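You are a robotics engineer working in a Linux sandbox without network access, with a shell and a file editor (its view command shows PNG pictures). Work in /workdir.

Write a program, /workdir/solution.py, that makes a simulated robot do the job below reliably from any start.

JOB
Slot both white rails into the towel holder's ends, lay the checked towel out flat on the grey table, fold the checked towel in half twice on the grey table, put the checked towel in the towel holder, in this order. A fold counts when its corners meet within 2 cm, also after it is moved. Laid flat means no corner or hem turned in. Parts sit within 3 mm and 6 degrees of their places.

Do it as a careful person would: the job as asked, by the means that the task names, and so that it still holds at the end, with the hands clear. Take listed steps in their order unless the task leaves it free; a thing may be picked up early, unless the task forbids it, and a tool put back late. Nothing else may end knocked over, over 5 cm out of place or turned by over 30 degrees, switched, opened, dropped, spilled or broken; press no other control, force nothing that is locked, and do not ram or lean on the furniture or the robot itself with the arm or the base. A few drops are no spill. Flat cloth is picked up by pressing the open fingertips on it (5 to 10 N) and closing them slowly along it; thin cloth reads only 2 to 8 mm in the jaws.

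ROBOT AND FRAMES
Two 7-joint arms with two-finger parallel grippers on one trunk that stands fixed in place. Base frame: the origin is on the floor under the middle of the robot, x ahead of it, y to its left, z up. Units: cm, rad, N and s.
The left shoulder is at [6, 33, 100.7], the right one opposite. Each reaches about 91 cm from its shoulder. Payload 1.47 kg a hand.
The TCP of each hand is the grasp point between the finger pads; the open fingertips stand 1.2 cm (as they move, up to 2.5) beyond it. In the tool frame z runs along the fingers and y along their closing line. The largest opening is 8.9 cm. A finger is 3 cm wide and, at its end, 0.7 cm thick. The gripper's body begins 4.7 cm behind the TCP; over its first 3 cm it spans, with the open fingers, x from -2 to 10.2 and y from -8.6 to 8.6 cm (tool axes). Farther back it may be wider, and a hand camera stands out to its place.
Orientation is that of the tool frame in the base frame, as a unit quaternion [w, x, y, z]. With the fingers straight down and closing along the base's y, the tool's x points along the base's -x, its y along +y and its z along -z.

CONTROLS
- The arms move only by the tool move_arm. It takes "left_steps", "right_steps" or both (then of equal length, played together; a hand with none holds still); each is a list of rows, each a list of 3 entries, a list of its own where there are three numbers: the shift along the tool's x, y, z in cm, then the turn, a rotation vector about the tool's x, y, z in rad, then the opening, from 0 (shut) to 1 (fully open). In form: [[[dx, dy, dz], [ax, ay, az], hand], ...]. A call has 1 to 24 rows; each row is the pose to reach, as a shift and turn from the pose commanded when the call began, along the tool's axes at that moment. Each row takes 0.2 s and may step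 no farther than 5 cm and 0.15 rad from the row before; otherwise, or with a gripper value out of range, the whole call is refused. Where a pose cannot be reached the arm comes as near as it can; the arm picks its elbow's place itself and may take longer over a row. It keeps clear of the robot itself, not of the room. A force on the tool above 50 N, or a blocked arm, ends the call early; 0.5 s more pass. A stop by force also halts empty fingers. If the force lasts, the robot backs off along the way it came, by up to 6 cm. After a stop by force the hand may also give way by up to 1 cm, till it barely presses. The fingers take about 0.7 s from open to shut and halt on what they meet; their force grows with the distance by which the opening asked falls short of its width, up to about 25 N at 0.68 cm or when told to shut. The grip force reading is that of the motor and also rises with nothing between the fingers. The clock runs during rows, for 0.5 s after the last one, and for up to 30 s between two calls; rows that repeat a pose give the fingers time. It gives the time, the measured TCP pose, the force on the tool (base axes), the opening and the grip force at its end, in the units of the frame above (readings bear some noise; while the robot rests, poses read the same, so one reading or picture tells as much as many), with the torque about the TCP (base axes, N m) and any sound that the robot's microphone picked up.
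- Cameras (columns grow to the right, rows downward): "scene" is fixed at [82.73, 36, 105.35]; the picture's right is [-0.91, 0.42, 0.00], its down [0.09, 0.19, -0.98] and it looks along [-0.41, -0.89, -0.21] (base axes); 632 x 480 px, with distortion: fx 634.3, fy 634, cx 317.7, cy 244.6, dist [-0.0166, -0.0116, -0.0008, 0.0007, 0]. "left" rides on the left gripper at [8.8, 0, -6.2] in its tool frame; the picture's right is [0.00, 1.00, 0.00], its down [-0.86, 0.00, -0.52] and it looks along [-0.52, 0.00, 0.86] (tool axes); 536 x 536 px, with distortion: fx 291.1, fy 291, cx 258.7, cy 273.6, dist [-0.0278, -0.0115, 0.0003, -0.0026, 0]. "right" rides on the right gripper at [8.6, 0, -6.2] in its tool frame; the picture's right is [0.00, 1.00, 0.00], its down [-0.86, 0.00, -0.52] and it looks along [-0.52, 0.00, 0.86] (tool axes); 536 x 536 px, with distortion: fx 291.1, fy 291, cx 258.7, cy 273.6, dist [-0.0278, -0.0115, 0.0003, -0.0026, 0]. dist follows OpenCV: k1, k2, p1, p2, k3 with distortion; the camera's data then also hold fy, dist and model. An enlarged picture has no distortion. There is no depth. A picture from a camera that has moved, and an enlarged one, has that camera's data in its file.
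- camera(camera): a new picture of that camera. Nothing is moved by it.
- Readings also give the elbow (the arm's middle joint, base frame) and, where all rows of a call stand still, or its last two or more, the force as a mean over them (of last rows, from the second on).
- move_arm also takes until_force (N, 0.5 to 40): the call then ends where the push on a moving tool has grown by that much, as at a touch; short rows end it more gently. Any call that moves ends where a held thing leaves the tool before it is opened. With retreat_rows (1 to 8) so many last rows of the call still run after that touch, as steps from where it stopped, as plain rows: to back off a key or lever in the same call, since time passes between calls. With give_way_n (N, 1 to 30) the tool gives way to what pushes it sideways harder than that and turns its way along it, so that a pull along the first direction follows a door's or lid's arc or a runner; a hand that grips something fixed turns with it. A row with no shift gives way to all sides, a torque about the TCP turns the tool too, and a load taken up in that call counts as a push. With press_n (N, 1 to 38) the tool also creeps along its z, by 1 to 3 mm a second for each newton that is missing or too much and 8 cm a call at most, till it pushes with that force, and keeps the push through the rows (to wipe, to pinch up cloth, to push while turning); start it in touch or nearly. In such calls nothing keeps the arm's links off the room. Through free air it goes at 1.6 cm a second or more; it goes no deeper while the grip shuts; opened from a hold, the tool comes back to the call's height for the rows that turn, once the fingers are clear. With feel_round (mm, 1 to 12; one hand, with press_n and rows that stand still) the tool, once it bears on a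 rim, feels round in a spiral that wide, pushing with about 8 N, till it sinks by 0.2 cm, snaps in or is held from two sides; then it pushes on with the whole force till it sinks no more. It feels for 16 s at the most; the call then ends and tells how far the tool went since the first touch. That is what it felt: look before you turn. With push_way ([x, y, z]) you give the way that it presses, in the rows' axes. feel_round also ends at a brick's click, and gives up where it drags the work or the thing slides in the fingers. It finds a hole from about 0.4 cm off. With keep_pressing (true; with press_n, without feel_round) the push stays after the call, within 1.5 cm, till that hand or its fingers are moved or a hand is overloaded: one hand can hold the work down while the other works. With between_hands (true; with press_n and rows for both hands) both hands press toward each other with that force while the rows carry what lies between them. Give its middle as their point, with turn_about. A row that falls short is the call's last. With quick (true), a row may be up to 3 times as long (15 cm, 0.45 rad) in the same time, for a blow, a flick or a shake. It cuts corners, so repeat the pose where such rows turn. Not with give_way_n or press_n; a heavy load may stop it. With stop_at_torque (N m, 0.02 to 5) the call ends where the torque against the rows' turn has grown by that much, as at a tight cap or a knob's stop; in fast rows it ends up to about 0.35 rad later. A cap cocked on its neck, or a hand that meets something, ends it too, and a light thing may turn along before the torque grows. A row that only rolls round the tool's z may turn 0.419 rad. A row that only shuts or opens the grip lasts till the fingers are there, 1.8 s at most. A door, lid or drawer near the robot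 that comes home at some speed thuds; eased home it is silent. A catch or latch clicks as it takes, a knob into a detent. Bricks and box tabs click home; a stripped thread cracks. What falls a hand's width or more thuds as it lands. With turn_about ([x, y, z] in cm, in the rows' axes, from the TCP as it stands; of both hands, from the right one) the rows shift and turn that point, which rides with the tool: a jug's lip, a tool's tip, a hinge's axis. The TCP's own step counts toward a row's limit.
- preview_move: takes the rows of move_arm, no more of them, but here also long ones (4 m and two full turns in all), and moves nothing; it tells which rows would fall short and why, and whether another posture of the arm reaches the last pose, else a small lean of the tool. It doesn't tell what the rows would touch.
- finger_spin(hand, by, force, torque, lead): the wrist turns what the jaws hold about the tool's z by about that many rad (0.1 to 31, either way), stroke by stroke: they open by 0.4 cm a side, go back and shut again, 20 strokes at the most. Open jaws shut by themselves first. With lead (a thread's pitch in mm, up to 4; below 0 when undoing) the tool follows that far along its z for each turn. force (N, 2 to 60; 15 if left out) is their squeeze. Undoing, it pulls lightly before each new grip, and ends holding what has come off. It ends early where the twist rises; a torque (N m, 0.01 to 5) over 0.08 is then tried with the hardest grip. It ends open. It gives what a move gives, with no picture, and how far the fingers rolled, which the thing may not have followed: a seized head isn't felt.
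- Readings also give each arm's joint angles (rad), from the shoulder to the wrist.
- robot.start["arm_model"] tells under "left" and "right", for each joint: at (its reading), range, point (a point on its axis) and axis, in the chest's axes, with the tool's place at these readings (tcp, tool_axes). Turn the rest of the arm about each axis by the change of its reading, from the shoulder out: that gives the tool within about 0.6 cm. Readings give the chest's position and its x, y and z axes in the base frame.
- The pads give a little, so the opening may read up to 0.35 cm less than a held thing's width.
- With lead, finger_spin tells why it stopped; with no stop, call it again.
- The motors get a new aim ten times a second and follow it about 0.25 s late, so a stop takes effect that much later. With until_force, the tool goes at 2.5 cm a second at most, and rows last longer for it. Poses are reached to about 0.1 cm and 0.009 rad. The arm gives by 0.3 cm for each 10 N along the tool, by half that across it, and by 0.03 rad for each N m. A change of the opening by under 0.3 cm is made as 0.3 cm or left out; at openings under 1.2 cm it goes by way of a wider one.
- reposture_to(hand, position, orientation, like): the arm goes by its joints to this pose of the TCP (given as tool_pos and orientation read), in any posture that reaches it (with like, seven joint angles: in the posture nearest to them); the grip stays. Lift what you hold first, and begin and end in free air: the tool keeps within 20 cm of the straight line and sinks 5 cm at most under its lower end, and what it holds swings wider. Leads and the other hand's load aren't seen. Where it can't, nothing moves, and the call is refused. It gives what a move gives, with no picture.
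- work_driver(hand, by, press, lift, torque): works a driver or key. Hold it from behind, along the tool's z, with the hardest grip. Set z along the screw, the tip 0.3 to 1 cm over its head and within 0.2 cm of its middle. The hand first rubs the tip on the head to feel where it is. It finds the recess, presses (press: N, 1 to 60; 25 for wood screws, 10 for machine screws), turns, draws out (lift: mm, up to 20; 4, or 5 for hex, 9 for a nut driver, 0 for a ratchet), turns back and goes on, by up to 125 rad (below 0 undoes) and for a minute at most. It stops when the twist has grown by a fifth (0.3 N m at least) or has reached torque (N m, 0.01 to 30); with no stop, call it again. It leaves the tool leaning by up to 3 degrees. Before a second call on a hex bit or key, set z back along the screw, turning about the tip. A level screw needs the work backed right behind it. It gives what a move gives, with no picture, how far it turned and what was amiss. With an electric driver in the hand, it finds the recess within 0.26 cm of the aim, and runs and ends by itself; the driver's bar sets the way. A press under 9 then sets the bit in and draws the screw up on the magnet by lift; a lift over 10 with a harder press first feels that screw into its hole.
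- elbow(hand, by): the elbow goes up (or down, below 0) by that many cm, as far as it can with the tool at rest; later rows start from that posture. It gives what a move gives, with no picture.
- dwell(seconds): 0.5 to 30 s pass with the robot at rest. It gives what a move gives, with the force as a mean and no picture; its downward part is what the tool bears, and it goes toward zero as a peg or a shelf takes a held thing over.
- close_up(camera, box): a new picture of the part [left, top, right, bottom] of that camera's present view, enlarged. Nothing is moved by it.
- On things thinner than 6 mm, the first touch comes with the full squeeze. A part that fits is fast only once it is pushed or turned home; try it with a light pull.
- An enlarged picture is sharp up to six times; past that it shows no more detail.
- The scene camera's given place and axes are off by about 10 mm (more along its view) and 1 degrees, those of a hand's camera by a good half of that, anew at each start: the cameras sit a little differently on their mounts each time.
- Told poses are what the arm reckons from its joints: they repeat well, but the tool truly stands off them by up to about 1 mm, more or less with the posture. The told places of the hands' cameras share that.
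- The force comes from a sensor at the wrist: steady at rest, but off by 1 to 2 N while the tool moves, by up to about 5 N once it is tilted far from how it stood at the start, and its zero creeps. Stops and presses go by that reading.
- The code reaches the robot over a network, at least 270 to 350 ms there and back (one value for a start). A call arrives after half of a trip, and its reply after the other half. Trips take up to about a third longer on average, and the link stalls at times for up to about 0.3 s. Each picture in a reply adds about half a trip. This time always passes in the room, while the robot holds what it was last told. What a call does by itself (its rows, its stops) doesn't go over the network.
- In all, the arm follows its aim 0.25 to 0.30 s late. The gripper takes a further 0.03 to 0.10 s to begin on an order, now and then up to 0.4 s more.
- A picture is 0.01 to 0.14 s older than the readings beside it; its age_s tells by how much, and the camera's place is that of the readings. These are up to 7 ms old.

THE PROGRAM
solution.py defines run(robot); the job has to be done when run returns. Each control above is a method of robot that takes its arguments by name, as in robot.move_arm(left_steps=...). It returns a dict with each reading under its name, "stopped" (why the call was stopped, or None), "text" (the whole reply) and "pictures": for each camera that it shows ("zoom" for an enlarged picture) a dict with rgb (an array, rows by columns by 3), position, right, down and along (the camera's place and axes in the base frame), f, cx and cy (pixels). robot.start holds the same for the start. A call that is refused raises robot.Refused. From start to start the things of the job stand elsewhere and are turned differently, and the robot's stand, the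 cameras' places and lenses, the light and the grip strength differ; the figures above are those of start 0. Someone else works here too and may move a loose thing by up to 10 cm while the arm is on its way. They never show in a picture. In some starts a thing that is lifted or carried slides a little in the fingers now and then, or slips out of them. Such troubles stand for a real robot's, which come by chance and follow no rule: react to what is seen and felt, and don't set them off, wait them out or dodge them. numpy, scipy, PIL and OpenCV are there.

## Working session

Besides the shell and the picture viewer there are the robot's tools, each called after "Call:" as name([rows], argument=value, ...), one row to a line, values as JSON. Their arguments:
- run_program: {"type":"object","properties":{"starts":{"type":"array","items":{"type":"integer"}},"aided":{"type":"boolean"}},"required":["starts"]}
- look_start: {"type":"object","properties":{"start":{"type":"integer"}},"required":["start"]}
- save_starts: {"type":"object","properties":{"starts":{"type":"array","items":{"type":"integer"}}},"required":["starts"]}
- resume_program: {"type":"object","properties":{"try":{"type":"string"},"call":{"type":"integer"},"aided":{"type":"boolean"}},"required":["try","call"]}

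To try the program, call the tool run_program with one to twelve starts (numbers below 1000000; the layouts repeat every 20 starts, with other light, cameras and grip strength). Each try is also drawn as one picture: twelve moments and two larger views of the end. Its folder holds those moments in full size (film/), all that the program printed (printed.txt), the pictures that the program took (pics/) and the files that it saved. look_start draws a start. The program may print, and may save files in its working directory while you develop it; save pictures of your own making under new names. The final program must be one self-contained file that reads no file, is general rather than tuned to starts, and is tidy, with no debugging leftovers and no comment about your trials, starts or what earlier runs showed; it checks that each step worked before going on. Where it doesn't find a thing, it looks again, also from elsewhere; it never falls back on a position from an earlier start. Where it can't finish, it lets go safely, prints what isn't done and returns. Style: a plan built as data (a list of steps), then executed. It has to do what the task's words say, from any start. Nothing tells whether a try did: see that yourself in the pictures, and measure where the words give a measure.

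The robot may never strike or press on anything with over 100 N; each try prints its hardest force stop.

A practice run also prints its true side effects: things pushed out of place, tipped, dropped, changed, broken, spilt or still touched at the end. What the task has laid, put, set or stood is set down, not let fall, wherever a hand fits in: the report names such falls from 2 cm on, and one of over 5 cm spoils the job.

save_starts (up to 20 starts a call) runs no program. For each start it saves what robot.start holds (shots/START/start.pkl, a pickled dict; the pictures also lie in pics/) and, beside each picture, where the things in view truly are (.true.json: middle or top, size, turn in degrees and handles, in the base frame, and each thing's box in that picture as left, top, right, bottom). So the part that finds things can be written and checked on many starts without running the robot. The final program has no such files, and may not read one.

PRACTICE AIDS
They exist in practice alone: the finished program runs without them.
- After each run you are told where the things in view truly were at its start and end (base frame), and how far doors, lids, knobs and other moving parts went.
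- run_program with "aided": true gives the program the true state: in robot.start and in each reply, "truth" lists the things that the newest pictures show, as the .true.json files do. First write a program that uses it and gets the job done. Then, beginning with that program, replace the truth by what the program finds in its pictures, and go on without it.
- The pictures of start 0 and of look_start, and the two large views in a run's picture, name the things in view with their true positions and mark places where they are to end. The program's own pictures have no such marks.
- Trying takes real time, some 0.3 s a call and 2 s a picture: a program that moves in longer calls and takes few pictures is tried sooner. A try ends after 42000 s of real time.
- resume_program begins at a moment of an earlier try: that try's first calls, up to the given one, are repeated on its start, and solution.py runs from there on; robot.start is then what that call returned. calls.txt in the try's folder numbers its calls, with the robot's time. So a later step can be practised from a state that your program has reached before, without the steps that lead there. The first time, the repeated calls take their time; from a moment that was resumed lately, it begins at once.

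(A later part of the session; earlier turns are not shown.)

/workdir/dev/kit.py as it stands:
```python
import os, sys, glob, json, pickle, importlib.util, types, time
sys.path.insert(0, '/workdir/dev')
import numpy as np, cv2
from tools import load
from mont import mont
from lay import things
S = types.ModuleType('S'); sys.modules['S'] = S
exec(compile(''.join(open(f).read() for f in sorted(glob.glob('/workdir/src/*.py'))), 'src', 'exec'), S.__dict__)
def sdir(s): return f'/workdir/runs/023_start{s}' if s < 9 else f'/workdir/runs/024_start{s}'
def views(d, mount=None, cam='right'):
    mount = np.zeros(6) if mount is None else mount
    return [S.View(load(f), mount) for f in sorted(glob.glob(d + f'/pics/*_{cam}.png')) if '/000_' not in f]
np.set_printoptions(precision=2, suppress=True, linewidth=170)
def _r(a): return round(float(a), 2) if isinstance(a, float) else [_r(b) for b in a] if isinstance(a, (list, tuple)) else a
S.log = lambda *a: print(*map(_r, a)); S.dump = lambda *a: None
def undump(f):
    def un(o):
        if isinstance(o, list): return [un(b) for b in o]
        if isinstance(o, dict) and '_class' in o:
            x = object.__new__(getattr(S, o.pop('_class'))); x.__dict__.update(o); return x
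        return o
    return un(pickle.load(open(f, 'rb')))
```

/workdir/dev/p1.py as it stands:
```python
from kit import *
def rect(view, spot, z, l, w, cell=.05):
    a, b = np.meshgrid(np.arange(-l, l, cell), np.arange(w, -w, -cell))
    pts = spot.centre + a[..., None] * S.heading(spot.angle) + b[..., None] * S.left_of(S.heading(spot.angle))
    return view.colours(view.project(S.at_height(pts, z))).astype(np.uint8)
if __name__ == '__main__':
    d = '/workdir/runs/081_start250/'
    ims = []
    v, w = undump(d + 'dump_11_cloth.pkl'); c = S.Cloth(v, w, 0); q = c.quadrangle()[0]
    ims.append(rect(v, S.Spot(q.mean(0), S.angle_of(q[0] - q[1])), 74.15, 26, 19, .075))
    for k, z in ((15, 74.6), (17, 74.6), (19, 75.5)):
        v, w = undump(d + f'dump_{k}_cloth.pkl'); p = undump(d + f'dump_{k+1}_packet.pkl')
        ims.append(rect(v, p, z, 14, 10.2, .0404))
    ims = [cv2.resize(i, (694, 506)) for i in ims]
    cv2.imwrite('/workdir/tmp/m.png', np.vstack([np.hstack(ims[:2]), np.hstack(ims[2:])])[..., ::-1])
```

View /workdir/tmp/m.png

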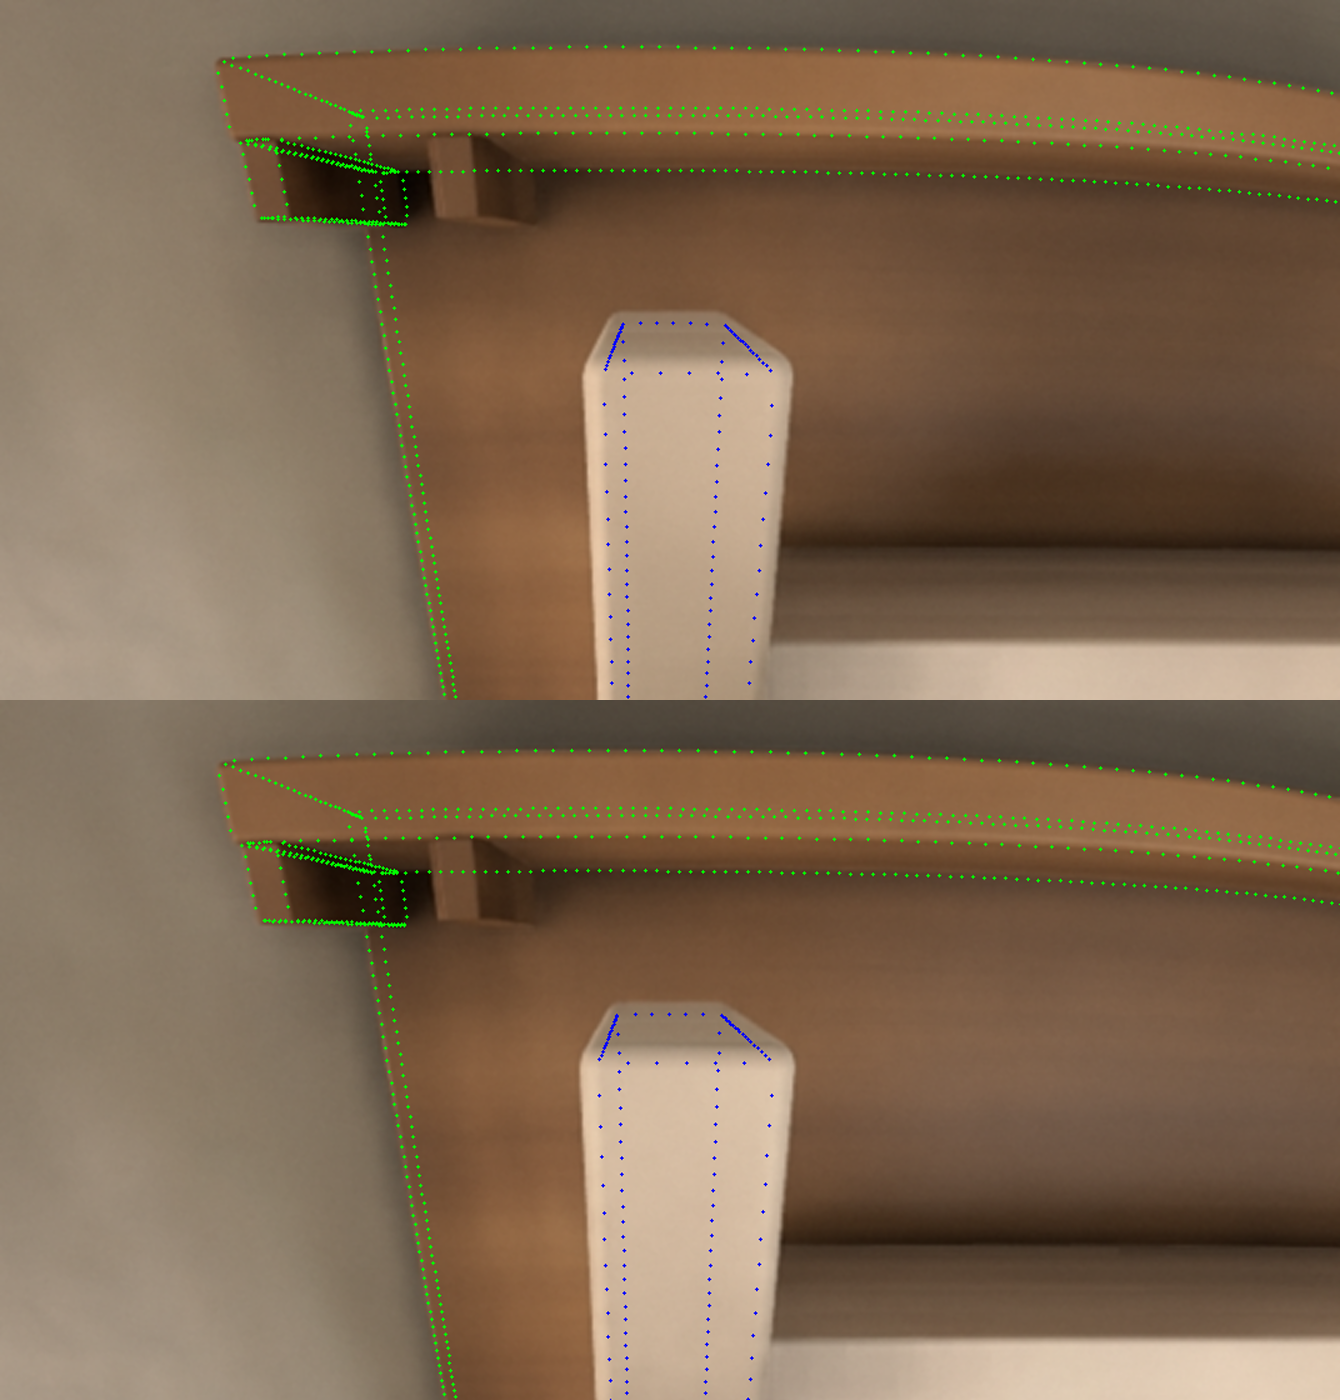

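```bash
cd /workdir; echo first pushes: $(cat runs/{09,10}*/log.txt | grep -c "^in 0.0 "); grep -E "^(in|home) " runs/{08,09,10}*/log.txt | grep -B2 -A1 -E ":in -?0.01" | cut -c1-140 | head -50; cat dev/w1.py | head -40; ls runs | tail -75 | sed 's/_start.*//' | uniq -c | tr '\n' ' '
```

```text
first pushes: 101
runs/081_start252/log.txt:in 0.0 [-0.15 -0.09  0.53] [ 0.9  0.5 -0.5] [-0.04, 0.03, 0.05]
runs/081_start252/log.txt:home [-0.18 -0.19  3.63] [ 0.9  0.5 -0.5]
runs/081_start252/log.txt:in 0.01 [ 0.05 -0.03  0.06] [ 0.3 -0.7  1.6] [0.27, 0.1, 0.02]
runs/081_start252/log.txt:home [-0.06  0.04  1.77] [ 0.1 -0.2 -0.7]
runs/081_start252/log.txt:in -0.01 [-0.02  0.01  0.02] [ 0.4  0.1 -0.8] [0.0, 0.01, 0.02]
runs/081_start252/log.txt:home [0.02 0.01 1.08] [ 0.2 -0.1 -0.7]
runs/081_start252/log.txt:in 0.0 [ 0.   -0.03  0.13] [ 0.3  0.4 -0.6] [-0.02, 0.01, 0.02]
runs/081_start252/log.txt:home [ 0.02 -0.1   2.53] [ 0.1  0.2 -0.5]
runs/081_start252/log.txt:in 0.01 [-0.01  0.03  0.01] [-0.1 -0.2 -0.3] [0.04, -0.01, 0.01]
runs/081_start252/log.txt:home [-0.04  0.04  1.52] [ 0.  -0.2 -0.8]
runs/081_start252/log.txt:in -0.01 [0.05 0.02 0.02] [ 0.  -1.3  2.3] [0.3, 0.04, 0.01]
runs/081_start252/log.txt:home [-0.04  0.07  0.85] [-0.1  1.9  0.7]
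runs/081_start252/log.txt:in 0.0 [-0.   -0.06 -0.08] [ 0.1  0.  -0.9] [-0.02, 0.02, 0.01]
runs/081_start252/log.txt:home [-0.03 -0.03  0.64] [0.3 0.  0.5]
runs/081_start252/log.txt:in 0.01 [ 0.05 -0.13  0.53] [ 0.  -0.1 -0.8] [-0.02, 0.0, 0.01]
runs/081_start252/log.txt:home [ 0.01 -0.26  3.62] [ 0.  -0.1 -0.8]
runs/081_start252/log.txt:in -0.01 [ 0.06 -0.02  0.14] [ 0.1 -0.9  2.4] [0.37, 0.01, 0.0]
runs/081_start252/log.txt:home [-0.06 -0.03  1.73] [-0.4  0.4 -0.8]
runs/081_start252/log.txt:in 0.0 [-0.07 -0.05  0.29] [-0.3  0.1 -0.7] [0.02, -0.04, 0.0]
runs/081_start252/log.txt:home [-0.01 -0.13  3.32] [-0.2  0.2 -0.8]
runs/081_start252/log.txt:in 0.01 [ 0.04 -0.03  0.04] [-0.2 -1.   1.2] [0.22, 0.02, 0.03]
runs/081_start252/log.txt:home [0.01 0.02 1.67] [-0.4  0.  -0.6]
runs/081_start252/log.txt:in -0.01 [-0.06  0.04  0.01] [-0.1 -0.1 -0.7] [0.0, -0.02, 0.02]
runs/081_start252/log.txt:home [ 0.05 -0.01  0.92] [0.  0.3 0.2]
runs/081_start252/log.txt:in 0.0 [-0.   -0.07  0.91] [-0.1  0.6 -0.3] [-0.06, -0.04, 0.04]
runs/081_start252/log.txt:home [ 0.   -0.18  4.  ] [-0.1  0.6 -0.3]
runs/081_start252/log.txt:in 0.01 [ 0.04 -0.03 -0.01] [ 0.3 -0.4 -0.5] [0.04, -0.04, -0.23]
runs/081_start252/log.txt:home [-0.   -0.01 -0.32] [-0.6  0.3  1.1]
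runs/081_start252/log.txt:in 0.0 [ 0.02 -0.02  0.16] [ 0.5 -0.8  2.4] [0.34, -0.03, 0.02]
runs/081_start252/log.txt:home [0.   0.1  1.46] [-0.3  1.4  1.6]
runs/081_start252/log.txt:in 0.01 [-0.02  0.02 -0.02] [ 0.2  0.1 -1.3] [0.03, -0.07, -0.18]
runs/081_start252/log.txt:home [ 0.02 -0.05  0.07] [-0.8  0.   1.7]
--
runs/084_start293/log.txt:in 0.0 [ 0.11 -0.02 -0.02] [ 0.   1.1 -0.4] [-0.07, -0.05, -0.02]
runs/084_start293/log.txt:home [-0.01 -0.05  0.48] [-0.4  0.5  0.9]
runs/084_start293/log.txt:in 0.01 [-0.02  0.23  1.01] [-0.1  0.  -0.5] [-0.02, -0.04, 0.0]
runs/084_start293/log.txt:home [0.02 0.22 4.11] [-0.1  0.  -0.5]
runs/084_start293/log.txt:in -0.01 [0.22 0.6  1.01] [-1.2  1.8  7.1] [0.08, 0.02, 0.2]
runs/084_start293/log.txt:home [0.26 0.6  4.11] [-1.2  1.8  7.1]
--
runs/091_start309/log.txt:in 0.0 [ 0.05 -0.06  0.5 ] [ 0.1 -0.1 -0.1] [0.0, -0.03, 0.0]
runs/091_start309/log.txt:home [ 0.11 -0.01  2.94] [-0.4 -0.3  0.2]
runs/091_start309/log.txt:in 0.01 [-0.05  0.07  0.07] [ 0.4 -0.7  1.9] [0.11, 0.24, 0.04]
runs/091_start309/log.txt:home [ 0.09 -0.04  1.49] [-0.8 -0.1  0.9]
runs/091_start309/log.txt:in -0.01 [ 0.04 -0.03  0.  ] [-0.3 -0.3 -0.4] [0.04, -0.06, 0.0]
runs/091_start309/log.txt:home [0.02 0.04 1.06] [-0.4 -0.5  0.2]
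runs/091_start310/log.txt:in 0.0 [0.12 0.2  1.47] [-0.2  0.   0.3] [0.03, -0.03, 0.01]
runs/091_start310/log.txt:home [0.13 0.16 4.57] [-0.2  0.   0.3]
runs/091_start310/log.txt:in 0.01 [0.15 0.18 1.57] [-0.1  0.1  0.7] [0.02, -0.02, 0.02]
runs/091_start310/log.txt:home [0.16 0.16 4.67] [-0.1  0.1  0.7]
"""packet checks with their true corners"""
from kit import *
from p1 import rect
import re
def samples(*runs):
    for d in sorted(sum([glob.glob(f'/workdir/runs/{a}*') for a in runs],[])):
        try: L=open(d+'/log.txt').read().splitlines()
        except: continue
        packs=sorted(glob.glob(d+'/dump_*_packet.pkl'),key=lambda f:int(f.split('_')[-2]))
        P=[undump(f) for f in packs]
        step=''; used=0
        for i,l in enumerate(L):
            if l.startswith('STEP'): step=l
            if l.startswith('folded') and i+1<len(L) and 'pairs' in L[i+1]:
                v=np.array([float(x) for x in re.findall(r'-?\d+\.\d*|inf',l)][7:15]).reshape(4,2)
                k=next((k for k in range(used,len(P)) if np.linalg.norm(P[k].centre-v.mean(0))<0.02),None)
                if k is None: continue
                used=k+1
                t=[float(x) for x in re.findall(r'-?\d+\.\d*',L[i+1])]
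                C=np.array(t[:12]).reshape(4,3)+[t[12],t[13],74]
                n=int(packs[k].split('_')[-2])
                kind='c1' if 'first' in step else 'c2' if 'second' in step else 'c3' if 'lies folded' in step else 'sl'
                yield dict(run=d[14:],kind=kind,C=C,packet=P[k],file=f'{d}/dump_{n-1:02d}_cloth.pkl',quad=v,spread=max(t[-6:]) if kind!='c1' else max(t[-6:-4]))
if __name__=='__main__':
    kinds=sys.argv[1].split(','); ims=[]
    for s in samples(*sys.argv[2:]):
        if s['kind'] not in kinds: continue
        p,C=s['packet'],s['C']; view=undump(s['file'])[0]
        loc=np.array([[*p.locate(c),c[2]-74] for c in C]); o=np.argsort(-loc[:,2])
        print(s['run'],s['kind'],s['spread'],'  '.join('%d:(%5.1f %5.1f %3.1f)'%(k,*loc[k]) for k in range(4)))
        z=75.4 if s['kind']=='c3' else 74.6; cell=.075
        im=np.ascontiguousarray(rect(view,p,z,15,11,cell)[...,::-1])
        for k in range(4):
            q=view.on_plane(view.project(C[k][None]),z)[0] if hasattr(view,'on_plane') else C[k]
            a,b=p.locate(q); cv2.circle(im,(int((a+15)/cell),int((11-b)/cell)),2,[(0,0,255),(255,0,0),(255,255,0),(255,0,255)][k],-1)
        cv2.putText(im,f"{s['run'][-3:]} {s['kind']} {s['spread']}",(4,14),0,.5,(0,0,255),1,cv2.LINE_AA); ims.append(im)
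    while len(ims)%5: ims.append(ims[0]*0)
    cv2.imwrite('/workdir/tmp/m.png',np.vstack([np.hstack(ims[k:k+5]) for k in range(0,len(ims),5)]))
     12 091       1 092       1 093      12 094       1 095       1 096       1 097       1 098       1 099       1 100       1 101      12 102       1 103       1 104      12 105       1 106       1 107       1 108       1 109      12 110 
```

```bash
cd /workdir; for r in 081_start252 091_start309 091_start310; do echo $r; grep -E "^(in|home|held|calibrated|TROUBLE|SHORT|REPOST) ?" runs/$r/log.txt | head -22 | cut -c1-150; done; grep -c -E "^in -?0.01" runs/{094,102,105}*/log.txt | grep -v ":0"; cd dev; python3 w5.py 094 102 105 2>&1 | grep -v " c1 " | cut -c1-60 | awk '{printf "%s %s %s/%s%s; ", substr($1,10),$2,$3,$5,($4=="True"?"":"!")}'
```

```text
081_start252
REPOSTURE right 6.8 [ 20.98 -65.99 108.02] [-0.09, -0.62, -0.76, 2.08, -0.41, 1.53, -0.74]
calibrated [-0.   -0.    0.01  0.   -0.12 -1.12] [0.97, 0.78, 0.87] [ 48.11 -33.34  74.  ] 10.63
inspect 0.93 [ 48.13 -33.37  74.  ] [] [array([ 0.09, -3.58,  2.9 ]), array([-0.09,  3.58,  2.9 ])]
held [0.79, 0.8] [ 0.1  -0.1   0.06] [ 0.    0.33 -0.  ] [-0.32  0.57 -0.93]
in 0.0 [-0.15 -0.09  0.53] [ 0.9  0.5 -0.5] [-0.04, 0.03, 0.05]
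home [-0.18 -0.19  3.63] [ 0.9  0.5 -0.5]
held [0.81, 0.83] [0.03 0.05 0.04] [-0.    6.51 -0.  ] [-0.12 -0.35  1.29]
held [0.91, 1.0] [ 0.03 -0.02 -0.19] [-0.   -1.58 -0.  ] [-0.01 -0.06 -0.03]
in 0.01 [ 0.05 -0.03  0.06] [ 0.3 -0.7  1.6] [0.27, 0.1, 0.02]
home [-0.06  0.04  1.77] [ 0.1 -0.2 -0.7]
held [0.87, 0.98] [ 0.31 -0.02  0.01] [ 0.    2.05 -0.  ] [-0.13 -0.07 -0.12]
in -0.01 [-0.02  0.01  0.02] [ 0.4  0.1 -0.8] [0.0, 0.01, 0.02]
home [0.02 0.01 1.08] [ 0.2 -0.1 -0.7]
TROUBLE Trouble('the rail does not go into its slot')
REPOSTURE right 129.5 [ 21.   -65.79 107.95] [0.1, -0.74, -0.84, 2.07, -0.53, 1.61, -0.61]
inspect 0.92 [ 47.44 -33.77  74.  ] [] [array([-0.1 , -3.53,  2.9 ]), array([-0.15,  3.58,  2.9 ])]
held [0.73, 0.93] [ 0.14 -0.1  -0.07] [-0.    0.16 -0.  ] [-0.14  0.5  -0.39]
in 0.0 [ 0.   -0.03  0.13] [ 0.3  0.4 -0.6] [-0.02, 0.01, 0.02]
home [ 0.02 -0.1   2.53] [ 0.1  0.2 -0.5]
held [1.0, 0.79] [ 0.15  0.01 -0.16] [-0.    7.86 -0.  ] [-0.17 -0.55  0.21]
held [0.98, 1.0] [0.04 0.01 0.07] [ 0.  0. -0.] [0.07 0.09 0.37]
in 0.01 [-0.01  0.03  0.01] [-0.1 -0.2 -0.3] [0.04, -0.01, 0.01]
091_start309
calibrated [ 0.01  0.   -0.01  0.16  0.05 -1.36] [0.97, 1.0, 0.97] [ 41.61 -48.93  74.  ] 66.13
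inspect 0.94 [ 41.62 -48.94  74.  ] [] [array([0.06, 3.58, 2.9 ]), array([-0.06, -3.58,  2.9 ])]
held [0.85, 0.93] [-0.02  0.15 -0.12] [-0.   -0.28  0.  ] [0.07 0.09 0.05]
in 0.0 [0.03 0.03 0.03] [-0.2  0.3 -0.7] [-0.05, -0.06, 0.0]
home [-0.01  0.   -0.04] [0.3 0.  0.1]
inspect 0.78 [ 41.67 -48.93  74.  ] [-1] [array([-0.06, -3.58,  2.9 ])]
held [0.89, 0.92] [ 0.08  0.13 -0.09] [ 0.   -0.23  0.  ] [-0.03  0.07  0.05]
in 0.0 [-0.01  0.01 -0.03] [-0.2 -0.1 -0.4] [0.02, -0.06, 0.01]
home [0.03 0.02 0.03] [0.  0.  0.2]
inspect 0.62 [ 41.65 -48.93  74.  ] [-1, 1] []
REPOSTURE right 455.3 [ 20.9  -65.96 107.94] [-2.79, 0.95, 2.24, 2.04, -0.7, 1.77, -0.43]
REPOSTURE left 540.9 [ 28.14  38.08 107.98] [2.37, 0.93, -2.84, 2.39, 0.25, 1.66, -0.57]
inspect 0.74 [ 41.66 -48.99  74.  ] [-1] [array([15.89, -0.1 ,  2.9 ])]
TROUBLE Trouble('a rail is not seen in its slot')
inspect 0.69 [ 41.65 -48.95  74.  ] [-1] [array([15.89, -0.1 ,  2.9 ])]
held [0.92, 0.68] [-0.03  0.17 -0.03] [-0.   -0.38  0.  ] [ 0.37  0.95 -0.47]
in 0.0 [ 0.05 -0.06  0.5 ] [ 0.1 -0.1 -0.1] [0.0, -0.03, 0.0]
home [ 0.11 -0.01  2.94] [-0.4 -0.3  0.2]
held [0.88, 0.64] [0.15 0.03 0.43] [ 0.    7.39 -0.  ] [ 0.05  0.1  -0.07]
held [0.94, 0.52] [ 0.03 -0.05  0.  ] [-0.  -0.1  0. ] [-0.21  0.33  0.5 ]
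in 0.01 [-0.05  0.07  0.07] [ 0.4 -0.7  1.9] [0.11, 0.24, 0.04]
home [ 0.09 -0.04  1.49] [-0.8 -0.1  0.9]
091_start310
calibrated [-0.   -0.    0.01 -0.34 -0.27  0.67] [0.98, 0.9, 0.93] [ 56.62 -55.23  74.  ] -11.89
inspect 0.98 [ 56.63 -55.22  74.  ] [] [array([-0.01, -3.58,  2.9 ]), array([0.01, 3.58, 2.9 ])]
TROUBLE Slipped('stopped in row 18 (right hand): the held thing left the tool; the commanded pose is now the measured one')
inspect 0.92 [ 56.63 -55.21  74.  ] [] [array([0.01, 3.58, 2.9 ]), array([-12.95,   0.85,   2.9 ])]
held [0.91, 0.91] [ 0.17 -0.1   0.06] [-0.    0.45  0.  ] [ 0.12 -0.13 -0.25]
in 0.0 [0.12 0.2  1.47] [-0.2  0.   0.3] [0.03, -0.03, 0.01]
home [0.13 0.16 4.57] [-0.2  0.   0.3]
held [0.93, 0.95] [-0.01 -0.03 -0.06] [ 0.   -1.25 -0.  ] [ 0.01 -0.04 -0.11]
in 0.01 [0.15 0.18 1.57] [-0.1  0.1  0.7] [0.02, -0.02, 0.02]
home [0.16 0.16 4.67] [-0.1  0.1  0.7]
held [0.91, 1.0] [-0.02  0.03 -0.04] [-0.   -0.98 -0.  ] [-0.06  0.02  0.13]
in -0.01 [0.1  0.16 1.4 ] [0.  0.2 0.5] [-0.04, 0.0, -0.01]
home [0.11 0.14 4.5 ] [0.  0.2 0.5]
TROUBLE Trouble('the rail does not go into its slot')
inspect 0.92 [ 56.63 -55.22  74.  ] [] [array([ 0.09, -4.07,  2.9 ]), array([-13.06,   1.34,   2.9 ])]
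held [0.91, 0.98] [ 0.15 -0.08 -0.01] [-0.  -0.2 -0. ] [ 0.11 -0.13 -0.24]
in 0.0 [-0.06  0.25  1.79] [-0.5  0.2 -0.2] [0.05, 0.03, -0.07]
home [-0.06  0.21  4.89] [-0.5  0.2 -0.2]
held [0.82, 0.97] [ 0.04 -0.09 -0.52] [ 0.   -0.37  0.  ] [-0.06 -0.03  0.02]
in 0.01 [0.09 0.17 1.39] [ 0.4 -0.3  0.8] [0.08, -0.03, -0.02]
home [0.09 0.13 4.49] [ 0.4 -0.3  0.8]
held [0.82, 1.0] [ 0.01  0.06 -0.04] [-0.   -1.29  0.  ] [ 0.04  0.02 -0.02]
runs/094_start323/log.txt:2
runs/102_start325/log.txt:1
runs/102_start330/log.txt:1
runs/105_start342/log.txt:3
runs/105_start343/log.txt:2
runs/105_start346/log.txt:1
316 c2 1.1/1.1; 342 c2 1.1/1.3; 343 c2 1.2/1.4; 344 c2 1.2/1.6; 317 c2 1.3/1.6; 337 c2 1.3/1.2; 315 c2 1.4/1.7; 323 c2 1.4/1.4; 324 c2 1.4/1.5; 345 c2 1.4/1.2; 314 c2 1.5/1.7; 319 c2 1.5/1.7; 327 c2 1.5/1.5; 312 c2 1.6/1.4; 321 c2 1.6/1.3; 339 c2 1.6/1.8; 325 c2 1.7/1.5; 325 c2 1.8/1.5; 334 c2 1.8/1.6; 332 c2 1.9/1.4; 347 c2 2.0/1.2; 341 c2 2.2/1.6; 335 c2 2.5/2.2!; 335 c2 2.5/2.2!; 320 c2 2.8/2.1!; 312 c2 3.0/1.5; 313 c2 3.3/2.5!; 339 c2 3.4/3.1!; 339 c2 3.4/3.1!; 330 c2 3.7/1.7; 318 c2 4.6/1.6; 338 c2 5.0/4.1!; 338 c2 5.0/4.1!; 322 c2 6.0/2.4!; 344 c3 1.1/1.4; 336 c3 1.2/1.3; 312 c3 1.4/2.0; 316 c3 1.4/1.4; 317 c3 1.4/2.0; 345 c3 1.4/1.3; 314 c3 1.5/1.6; 343 c3 1.5/1.9; 343 c3 1.5/1.8; 347 c3 1.8/1.5; 327 c3 2.0/2.1!; 327 c3 2.0/2.0!; 339 c3 2.0/2.2!; 339 c3 2.0/2.5!; 342 c3 2.0/2.1!; 341 c3 2.1/1.8; 334 c3 2.2/2.6!; 334 c3 2.2/2.7!; 332 c3 2.5/2.1!; 330 c3 2.7/2.7!; 330 c3 2.7/2.7!; 320 c3 2.8/3.1!; 320 c3 2.8/3.2!; 323 c3 2.8/2.8!; 313 c3 3.1/2.7!; 313 c3 3.1/2.7!; 324 c3 3.3/3.1!; 324 c3 3.3/3.1!; 315 c3 3.7/3.0!; 315 c3 3.7/3.1!; 319 c3 4.4/3.5!; 318 c3 5.3/2.1!; 322 c3 5.9/3.1!; 322 c3 5.9/3.2!; 312 c3 7.4/4.9!; 312 c3 7.4/4.5!; 321 c3 13.3/1.2!; 342 sl 1.0/1.3; 316 sl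 1.2/1.0; 317 sl 1.2/1.7; 337 sl 1.2/1.2; 343 sl 1.2/1.2; 344 sl 1.2/1.6; 315 sl 1.4/1.6; 323 sl 1.4/1.3; 314 sl 1.5/1.9; 324 sl 1.5/1.5; 345 sl 1.5/1.1; 312 sl 1.6/1.5; 319 sl 1.6/1.6; 327 sl 1.6/1.6; 339 sl 1.6/1.7; 321 sl 1.7/1.3; 325 sl 1.7/1.5; 325 sl 1.7/1.4; 332 sl 1.9/1.4; 334 sl 1.9/1.7; 347 sl 2.0/1.2; 341 sl 2.1/1.6; 320 sl 2.8/2.0!; 312 sl 3.0/1.5; 313 sl 3.2/2.5!; 330 sl 3.6/1.6; 318 sl 4.6/1.9; 322 sl 6.0/2.4!;  false rejects/misses!;  4.8], [0.1,/[0.1,!; 
```

```bash
cd /workdir; python3 - <<'E'
import glob,re
rows=[]
for f in sorted(glob.glob('runs/0[89]*/log.txt')+glob.glob('runs/10*/log.txt')):
    L=[l for l in open(f).read().splitlines() if re.match(r'(in|home|held|calibrated) ',l)]
    num=lambda l:[float(x) for x in re.findall(r'-?\d+\.\d*',l)]
    mz=None
    for i,l in enumerate(L):
        if l.startswith('calib'): mz=num(l)[3:6]
        if l.startswith('in 0.0 ') and L[i-1].startswith('held') and not L[i-2].startswith('held'):
            h=num(L[i-1]); home=num(L[i+1])[2]; nxt=num(L[i+2]) if home>.45 and i+2<len(L) and L[i+2].startswith('held') else None
            rows.append((h[10],f[5:17],h[:2],h[2:5],h[6],h[8:11],num(l)[1:4],home,nxt and (nxt[6],nxt[8:11]),mz))
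print(len(rows))
for r in sorted(rows):
    if r[7]>.45 or abs(r[0])>.22: print(*r[1:])
import numpy as np
print(np.std([r[5] for r in rows if r[7]<.45],0),np.mean([r[5] for r in rows if r[7]<.45],0))
E
```

```text
165
081_start252 [0.79, 0.8] [0.1, -0.1, 0.06] 0.33 [-0.32, 0.57, -0.93] [-0.15, -0.09, 0.53] 3.63 (6.51, [-0.12, -0.35, 1.29]) [0.0, -0.12, -1.12]
081_start252 [0.72, 0.8] [-0.1, -0.12, 0.07] 0.38 [-0.32, 0.54, -0.88] [-0.0, -0.07, 0.91] 4.0 (2.81, [-0.2, -1.18, 0.56]) [0.0, -0.12, -1.12]
081_start252 [0.74, 0.81] [0.02, -0.12, -0.02] -0.22 [-0.33, 0.53, -0.88] [-0.07, -0.05, 0.29] 3.32 (7.02, [-0.03, -0.23, 1.03]) [0.0, -0.12, -1.12]
081_start252 [0.83, 0.9] [-0.02, -0.08, -0.19] 2.15 [-0.16, 0.54, -0.53] [-0.0, -0.06, -0.08] 0.64 (-0.79, [-0.29, 0.04, 0.68]) [0.0, -0.12, -1.12]
091_start309 [0.92, 0.68] [-0.03, 0.17, -0.03] -0.38 [0.37, 0.95, -0.47] [0.05, -0.06, 0.5] 2.94 (7.39, [0.05, 0.1, -0.07]) [0.16, 0.05, -1.36]
082_start263 [0.86, 0.64] [-0.19, -0.22, -0.17] -1.98 [-0.16, -0.88, -0.42] [0.05, -0.0, 0.39] 3.17 (6.84, [-0.02, -0.0, -0.04]) [0.35, -0.35, -0.81]
081_start252 [0.73, 0.93] [0.14, -0.1, -0.07] 0.16 [-0.14, 0.5, -0.39] [0.0, -0.03, 0.13] 2.53 (7.86, [-0.17, -0.55, 0.21]) [0.0, -0.12, -1.12]
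081_start245 [0.96, 0.92] [-0.16, 0.05, 0.03] -0.1 [0.05, 0.02, -0.31] [-0.02, 0.04, 0.05] 0.4 None [0.12, 0.33, -1.29]
084_start281 [0.91, 0.97] [0.15, -0.06, 0.12] 0.02 [0.08, -0.06, -0.28] [0.01, 0.02, 0.02] 0.39 None [0.07, 0.24, 0.81]
102_start325 [0.98, 0.9] [0.27, -0.18, 0.18] 0.42 [0.08, -0.03, -0.28] [0.04, -0.07, -0.04] 0.49 (0.5, [0.08, -0.03, 0.01]) [0.0, -0.19, -1.04]
091_start311 [0.88, 0.89] [-0.02, 0.01, 0.1] 0.1 [-0.06, -0.05, -0.27] [0.01, 0.02, -0.03] 0.3 None [0.3, 0.02, -0.56]
084_start293 [0.81, 0.89] [0.09, 0.04, -0.08] -0.46 [-0.14, -0.07, -0.26] [0.11, -0.02, -0.02] 0.48 (0.4, [-0.12, -0.05, 0.33]) [0.43, 0.11, 0.73]
091_start310 [0.91, 0.95] [0.13, -0.12, -0.03] -0.03 [0.11, -0.14, -0.26] [0.11, 0.23, 1.45] 4.55 (-1.58, [-0.01, 0.01, -0.04]) [-0.34, -0.27, 0.67]
091_start310 [0.91, 0.91] [0.17, -0.1, 0.06] 0.45 [0.12, -0.13, -0.25] [0.12, 0.2, 1.47] 4.57 (-1.25, [0.01, -0.04, -0.11]) [-0.34, -0.27, 0.67]
091_start310 [0.93, 1.0] [0.21, -0.15, 0.06] -0.08 [0.1, -0.15, -0.25] [0.16, 0.14, 1.44] 4.54 (-1.59, [0.01, -0.02, -0.06]) [-0.34, -0.27, 0.67]
091_start310 [0.91, 0.98] [0.15, -0.08, -0.01] -0.2 [0.11, -0.13, -0.24] [-0.06, 0.25, 1.79] 4.89 (-0.37, [-0.06, -0.03, 0.02]) [-0.34, -0.27, 0.67]
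094_start317 [1.0, 1.0] [0.18, -0.13, 0.04] -0.05 [-0.02, -0.07, -0.24] [-0.05, 0.04, -0.04] 0.34 None [-0.0, 0.06, -0.5]
102_start330 [0.84, 1.0] [0.07, -0.12, 0.17] -0.19 [0.09, -0.12, -0.22] [0.07, 0.14, 1.59] 4.69 (-1.17, [-0.07, 0.06, 0.25]) [0.61, -0.2, -0.41]
094_start323 [0.78, 0.99] [0.22, 0.08, -0.17] -0.59 [-0.04, -0.07, -0.06] [0.15, 0.07, 0.72] 3.82 (1.07, [-0.06, 0.02, 0.13]) [-0.03, -0.07, -0.05]
105_start342 [0.76, 1.0] [0.34, -0.23, 0.15] -0.45 [0.06, 0.01, -0.04] [-0.12, 0.08, 1.8] 4.9 (-0.37, [-0.0, 0.02, 0.04]) [0.69, 0.13, -0.04]
094_start323 [0.88, 0.99] [0.16, 0.07, 0.06] -0.16 [0.01, -0.04, -0.03] [-0.16, 0.09, 1.99] 5.09 (-0.59, [-0.04, -0.07, -0.06]) [-0.03, -0.07, -0.05]
105_start342 [0.69, 1.0] [-0.12, -0.21, 0.13] -0.07 [0.11, -0.03, -0.02] [-0.13, 0.1, 1.79] 4.89 (-0.3, [-0.09, -0.01, 0.04]) [0.69, 0.13, -0.04]
105_start346 [0.86, 0.95] [-0.07, 0.09, -0.01] -0.24 [0.04, 0.06, -0.0] [0.07, 0.0, 0.66] 3.76 (0.98, [0.04, 0.0, 0.03]) [0.1, 0.29, 0.24]
105_start343 [0.9, 0.96] [-0.07, 0.18, -0.04] -0.02 [0.02, -0.01, 0.02] [0.17, 0.08, 0.85] 3.95 (7.83, [0.27, -0.06, 0.0]) [0.31, 0.23, 0.2]
094_start323 [0.92, 0.95] [0.19, 0.07, 0.08] -0.26 [-0.01, 0.08, 0.08] [0.05, 0.04, 0.55] 3.65 (4.56, [-0.71, -0.17, -0.01]) [-0.03, -0.07, -0.05]
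081_start252 [0.79, 0.86] [0.0, -0.12, 0.1] 0.2 [0.04, 0.5, 0.43] [0.02, -0.02, 0.16] 1.46 (11.57, [0.04, -0.4, -0.46]) [0.0, -0.12, -1.12]
102_start324 [0.63, 1.0] [-0.17, -0.21, -0.11] -0.23 [-0.0, 0.2, 0.45] [-0.11, -0.02, 0.0] -0.39 None [1.32, 0.37, 1.46]
[0.07461607 0.06864818 0.09368082] [0.01468531 0.01881119 0.03090909]
```

```bash
cd /workdir; wc -l src/*.py; cat src/70_folds.py
```

```text
    76 src/00_head.py
   250 src/10_arms.py
   146 src/20_view.py
   282 src/30_holder.py
   306 src/40_rails.py
   269 src/50_cloth.py
   534 src/60_towel.py
   228 src/70_folds.py
   181 src/80_stow.py
    93 src/90_plan.py
  2365 total
# ---------------------------------------------------------------- folding the towel

CREASE_GAP, RIDGE_GAP, RIDGE_STANDS = 4.8, 5.1, 3.1
HEM_INSET, CLOSED_INSET = 1.8, 1.0
RIDGE_SHIFTS = {"left": (-0.2, -0.6, 0.2), "right": (0.2, 0.55, -0.2)}
RIDGE_LIFT = 4.0
TWO_LAYERS = (0.325, 1.0)
RUN_UP, LOW_LEAN, RETREAT = 14.0, 0.75, 2.8


@dataclass
class Fold:
    """How a fold is made: the hands pinch the crease at both ends, lift it and lay it down toward the robot.

    turn is the hands' yaw against the way ahead, and landing tells what the place needs where the towel is laid.
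    lean is how far the hands lie back as the towel first touches: the less it bends there, the less its layers shift.
    """
    double: bool
    turn: float
    lean: float
    landing: Needs


FIRST_FOLD = Fold(False, PI / 2, 0.6, Needs(
    (0.5, 1.1),
    (("anything", 3.5, (12, 15, 17, 17)), ("low things", 2, (18, 0, 18, 17)), ("tall things", 2, (22, 20, 25, 17))),
    ((SHOULDER["left"], (10, 0), 40, 67), (SHOULDER["right"], (-10, 0), 34, 67), (SHOULDER["right"], (-19, 15), 28, 99),
     (SHOULDER["right"], (-11, -15), 34, 99),
     (np.zeros(2), (-19, 15), 28, 99), (SHOULDER["left"], (23, 15), 40, 78), (SHOULDER["right"], (23, -15), 40, 78))))
SECOND_FOLD = Fold(True, 3 * PI / 2, 1.4, Needs(
    (-0.35, 0.1),
    (("anything", 5, (9, 15, 14, 12)), ("low things", 2, (20, 0, 13, 13)), ("tall things", 2, (22, 9, 13, 21))),
    ((SHOULDER["left"], (20, 10), 40, 77), (SHOULDER["right"], (20, -10), 40, 77), (SHOULDER["left"], (-8, 10), 50, 99),
     (SHOULDER["right"], (-8, -10), 45, 99), (np.zeros(2), (-8, 0), 46, 99))))

Outline = collections.namedtuple("Outline", "ground distance length width turn")
HALF = Outline(TABLE_Z + 0.4, 36, TOWEL_WIDTH, TOWEL_LENGTH / 2, PI / 2)
QUARTER = Outline(TABLE_Z + 0.8, 30, TOWEL_LENGTH / 2, TOWEL_WIDTH / 2, 0.0)
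STOWED = QUARTER._replace(ground=FLOOR_Z + 0.8)
CORNER_PLAY, STRAY_WHITE = 2.0, 6.0


class Folder(TowelHands):
    """Folds the flat towel. packet is where it lies after a fold, facing its hems.

    The flat towel's far right corner stays on top through both folds; margins tells how far the stripes run from it.
    """

    def __init__(self, arms, spreader):
        super().__init__(arms)
        self.spreader = spreader
        self.packet = self.crease = self.half = self.flap = self.margins = None

    def find_crease(self, fold):
        """Finds the line that halves the towel's long sides; gives where the hands are to pinch it, along those sides."""
        corners = self.spreader.cloth.quadrangle()[0]
        ends, sides = (corners[[0, 2]] + corners[[1, 3]]) / 2, corners[[0, 3]] - corners[[1, 2]]
        left, right = HEM_INSET, CLOSED_INSET if fold.double else HEM_INSET
        ahead = self.packet.angle - PI / 2 if fold.double else self.spreader.lane.angle
        self.crease = Spot(ends.mean(0), nearest_turn(angle_of(ends[1] - ends[0]) - PI / 2, ahead)).moved(0, (right - left) / 2)
        self.half = (np.linalg.norm(ends[1] - ends[0]) - left - right) / 2
        self.flap = np.linalg.norm(sides, axis=1).mean() / 2
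        self.turns = dict.fromkeys(HANDS, fold.turn + nearest_turn(angle_of(sides.sum(0)) - self.crease.angle, 0))
        log("crease", self.crease.centre, math.degrees(self.crease.angle), "skew", 1000 * (self.turns["left"] - fold.turn))
        self.arms.go(self.pair(self.crease, self.half + 4, 21, gap=CREASE_GAP))
        return {hand: (self.crease.at(0, SIDE[hand] * self.half), self.crease.angle + self.turns[hand]) for hand in HANDS}

    def pinch_single(self):
        places = self.find_crease(FIRST_FOLD)
        self.margins = self.spreader.cloth.stripes(self.crease.angle).offsets
        log("margins", self.margins)
        self.pinch(places, CREASE_GAP)

    def pinch_ridge(self, hand, point, yaw):
        """Pinches a ridge in both layers. If the lower one does not come along, or too much does, it tries a little beside.

        The fingers press only till the ridge stands, since they would pin the lower layer down.
        """
        shifts = list(RIDGE_SHIFTS[hand])
        while shifts:
            places = {hand: (point + shifts.pop(0) * heading(self.crease.angle), yaw)}
            self.touch_down(places, RIDGE_GAP)
            self.work_jaws(places, [RIDGE_GAP, *np.linspace(RIDGE_GAP, RIDGE_STANDS, 5)], press_n=PRESS)
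            self.arms.settle()
            self.work_jaws(places, [RIDGE_STANDS] * 3 + [2.2, 0.0], rise=0.8)
            log("pinch", [(hand, self.arms.fingertips(hand), self.arms.width(hand), self.arms.force(hand)[2])])
            if not excess(self.arms.width(hand), *TWO_LAYERS):
                self.arms.holding.add(hand)
                return
            if self.arms.width(hand) > TWO_LAYERS[1]:
                shifts.reverse()
            self.flatten_ridge(places)
        raise Missed("the jaws do not catch the lower layer")

    def flatten_ridge(self, places):
        self.arms.go(self.over(places, TABLE_Z + 0.4, 0.0), step=1.4)
        self.unpinch(places, CREASE_GAP, HOVER_Z)

    def pinch_double(self):
        """Raises a ridge from the edge where the layers are joined, and then pinches it at the hems."""
        places = self.find_crease(SECOND_FOLD)
        self.pinch_ridge("right", *places["right"])
        span = 2 * self.half - 3
        lifted = self.crease.at(0, span - math.sqrt(span**2 - RIDGE_LIFT**2) - self.half)
        self.move(self.over({"right": (lifted, places["right"][1])}, TABLE_Z + 0.3 + RIDGE_LIFT, 0.0), step=1.4)
        try:
            self.pinch_ridge("left", *places["left"])
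        except Missed:
            self.flatten_ridge({"right": places["right"]})
            raise

    def fold_path(self, fold, landing, lean):
        """The legs that carry the hanging towel to a landing, poise it, lay it down in one quick stroke, and leave it.

        The first fold's stroke swings the hems out, so that they trail as they touch and no corner turns under. Each stroke
        ends with a jerk, which takes up the slack that friction would leave in the outer layers. A stage is a way ahead
        of where the crease is to lie, a height and a lean.
        """
        crease, drop, low = self.crease, self.flap - 1.2, min(lean, LOW_LEAN)
        end = landing.moved(-drop / 2)
        start = end.moved(drop + RUN_UP)

        def legs(stages, gap=0.0):
            return [self.pair(end.moved(ahead), self.half, height, leant, gap) for ahead, height, leant in stages]

        def hanging(*stages):
            return [(drop + RUN_UP - back, drop + over, lean) for back, over in stages]

        carry = [self.pair(Spot(crease.centre + share * (start.centre - crease.centre), crease.angle + share * (start.angle - crease.angle)),
                           self.half, drop + 4) for share in np.linspace(0, 1, 5)]
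        if fold.double:
            ready, stroke = hanging((0, 4), (1, 1.2)), hanging((12, -5)) + [(9.5, 4, (lean + low) / 2)]
        else:
            ready, stroke = hanging((0, 3.5)), hanging((5, 3), (10, 3), (5, 3), (0, 3), (9, -2), (16, -9)) + [(13.5, 6.5, lean), (9, 3.5, lean)]
        jerk = [(ahead, height, low) for ahead, height in ((7.5, 1.5), (7.5, 1.5), (10, 2.3), (13, 3), (13, 3), (3.5, 2), (1.5, 1.2), (0.5, 1), (0, 0.8))]
        leave = [(-RETREAT * math.sin(low), 0.35 + RETREAT * math.cos(low), low), (4, 19, low)]
        return carry, legs(ready), legs(stroke + jerk), legs(leave, 1.5)

    def choose_landing(self, fold):
        """The best place for the folded towel that the arms can follow it to, and the lean that they manage there."""
        landings = list(self.spreader.table.spots(*fold.landing))
        for k, less in sorted(itertools.product(range(len(landings)), range(4)), key=lambda way: way[0] + 5 * way[1]):
            way = landings[k], fold.lean * (1 - 0.15 * less)
            if self.arms.can_go(*itertools.chain(*self.fold_path(fold, *way))):
                return way
        return landings[0], 0.3

    def poise(self, fold, landing, lean):
        """Lifts the towel and takes it to where its stroke begins; gives the lean there, which is less if the arms meet."""
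        carry = self.fold_path(fold, landing, lean)[0]
        self.move(carry[0], step=2.5, rest=2)
        if fold.double and min(self.arms.width(hand) for hand in HANDS) < TWO_LAYERS[0]:
            raise Slipped("the lower layer has left the jaws")
        for share in (1.0, 0.8, 0.55):
            ready = self.fold_path(fold, landing, share * lean)[1]
            with contextlib.suppress(OutOfReach):
                self.move(*carry[1:], ready[0], step=2, rest=3)
                self.move(ready[-1], step=2)
                return share * lean
            carry = []
        raise OutOfReach("the arms cannot hold the towel where it is to be laid")

    def fold(self, fold):
        """Lifts the pinched crease and lays the towel down."""
        landing, lean = self.choose_landing(fold)
        log("landing", landing.centre, math.degrees(landing.angle), lean)
        stroke, leave = self.fold_path(fold, landing, self.poise(fold, landing, lean))[2:]
        log("hover", [self.arms.readings[hand + "_joint angles"] for hand in HANDS])
        self.arms.settle()
        self.arms.dash(stroke)
        log("laid", [self.arms.readings[hand + "_joint angles"] for hand in HANDS])
        self.arms.settle()
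        self.spreader.where, self.packet = landing.centre, Spot(landing.centre, landing.angle + fold.double * PI / 2)
        self.arms.holding.clear()
        self.arms.go({hand: self.arms.shifted(hand, 0, 1.5) for hand in HANDS})
        with contextlib.suppress(Trouble):
            self.arms.go(leave[0], step=1)
            self.arms.go(leave[1])
        log("left", [self.arms.readings[hand + "_joint angles"] for hand in HANDS])
        with contextlib.suppress(Trouble):
            self.arms.park()

    def locate(self, outline):
        """Finds where the folded towel lies now."""
        corners = self.spreader.observe(outline.distance, outline.ground).quadrangle()[0]
        angle = angle_of((corners[[0, 3]] - corners[[1, 2]]).sum(0)) + outline.turn
        self.packet = Spot(corners.mean(0), nearest_turn(angle, self.packet.angle))
        self.spreader.hems = left_of(heading(angle))
        dump("packet", self.packet)

    def top_corner(self, stripes):
        """The top layer's corner, as its stripes place it."""
        inward = [nearest_turn(shift, 1.0, CHECK_SIZE) for shift in stripes.offsets - self.margins]
        return Corner(stripes.corner + np.linalg.solve(stripes.ways, inward), np.array([-left_of(stripes.ways[0]), left_of(stripes.ways[1])]), 0.0)

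    def corner_spread(self, top):
        """About how far apart the four corners of the twice folded towel lie.

        Other layers show where they stand proud of the top one. The bottom layer is as much too narrow as the top one is too wide.
        """
        cloth = self.spreader.cloth
        across, along = ((cloth.outline - top.tip) @ np.linalg.inv(top.edges)).T
        around = np.hypot(across, along) < 4 + cloth.gap_to(top.tip)
        opposite = (across > 10) & (abs(along - 3.75) < 2.25)
        if not opposite.any():
            return math.inf
        beside, beyond = abs(across[around].min()), abs(along[around].min())
        lag = max(2 * np.median(across[opposite]) + 0.5 - TOWEL_WIDTH, 0)
        log("proud", beyond, beside, "lag", lag)
        return max(1.2 * beside, 1.2 * beyond, 0.4 + 0.68 * (beside + beyond) + lag)

    def check(self, outline):
        """Sees from the folded towel's outline and stripes that its corners meet."""
        self.locate(outline)
        cloth = self.spreader.cloth
        (corners, stray), stripes = cloth.quadrangle(), cloth.stripes(self.packet.angle)
        sides, (length, width) = side_lengths(corners), cloth.chart.box_round(cloth.mask & cloth.yellow)[2:]
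        self.spreader.top_corner = top = self.top_corner(stripes)
        spread = math.dist(top.tip, stripes.corner) if outline is HALF else self.corner_spread(top)
        log("spread", spread, "stray white", stripes.stray, top.tip)
        log("folded", sides, stray, (length, width), corners.ravel())
        truth()
        if max(spread, stray, length - outline.length, width - outline.width, abs(sides[1] - sides[3])) > CORNER_PLAY or stripes.stray > STRAY_WHITE:
            raise Trouble("the towel's corners do not meet")
        if outline is not STOWED and self.spreader.table.room(corners, "low things").min() < 0:
            raise Trouble("the folded towel does not lie on the bare table")
```

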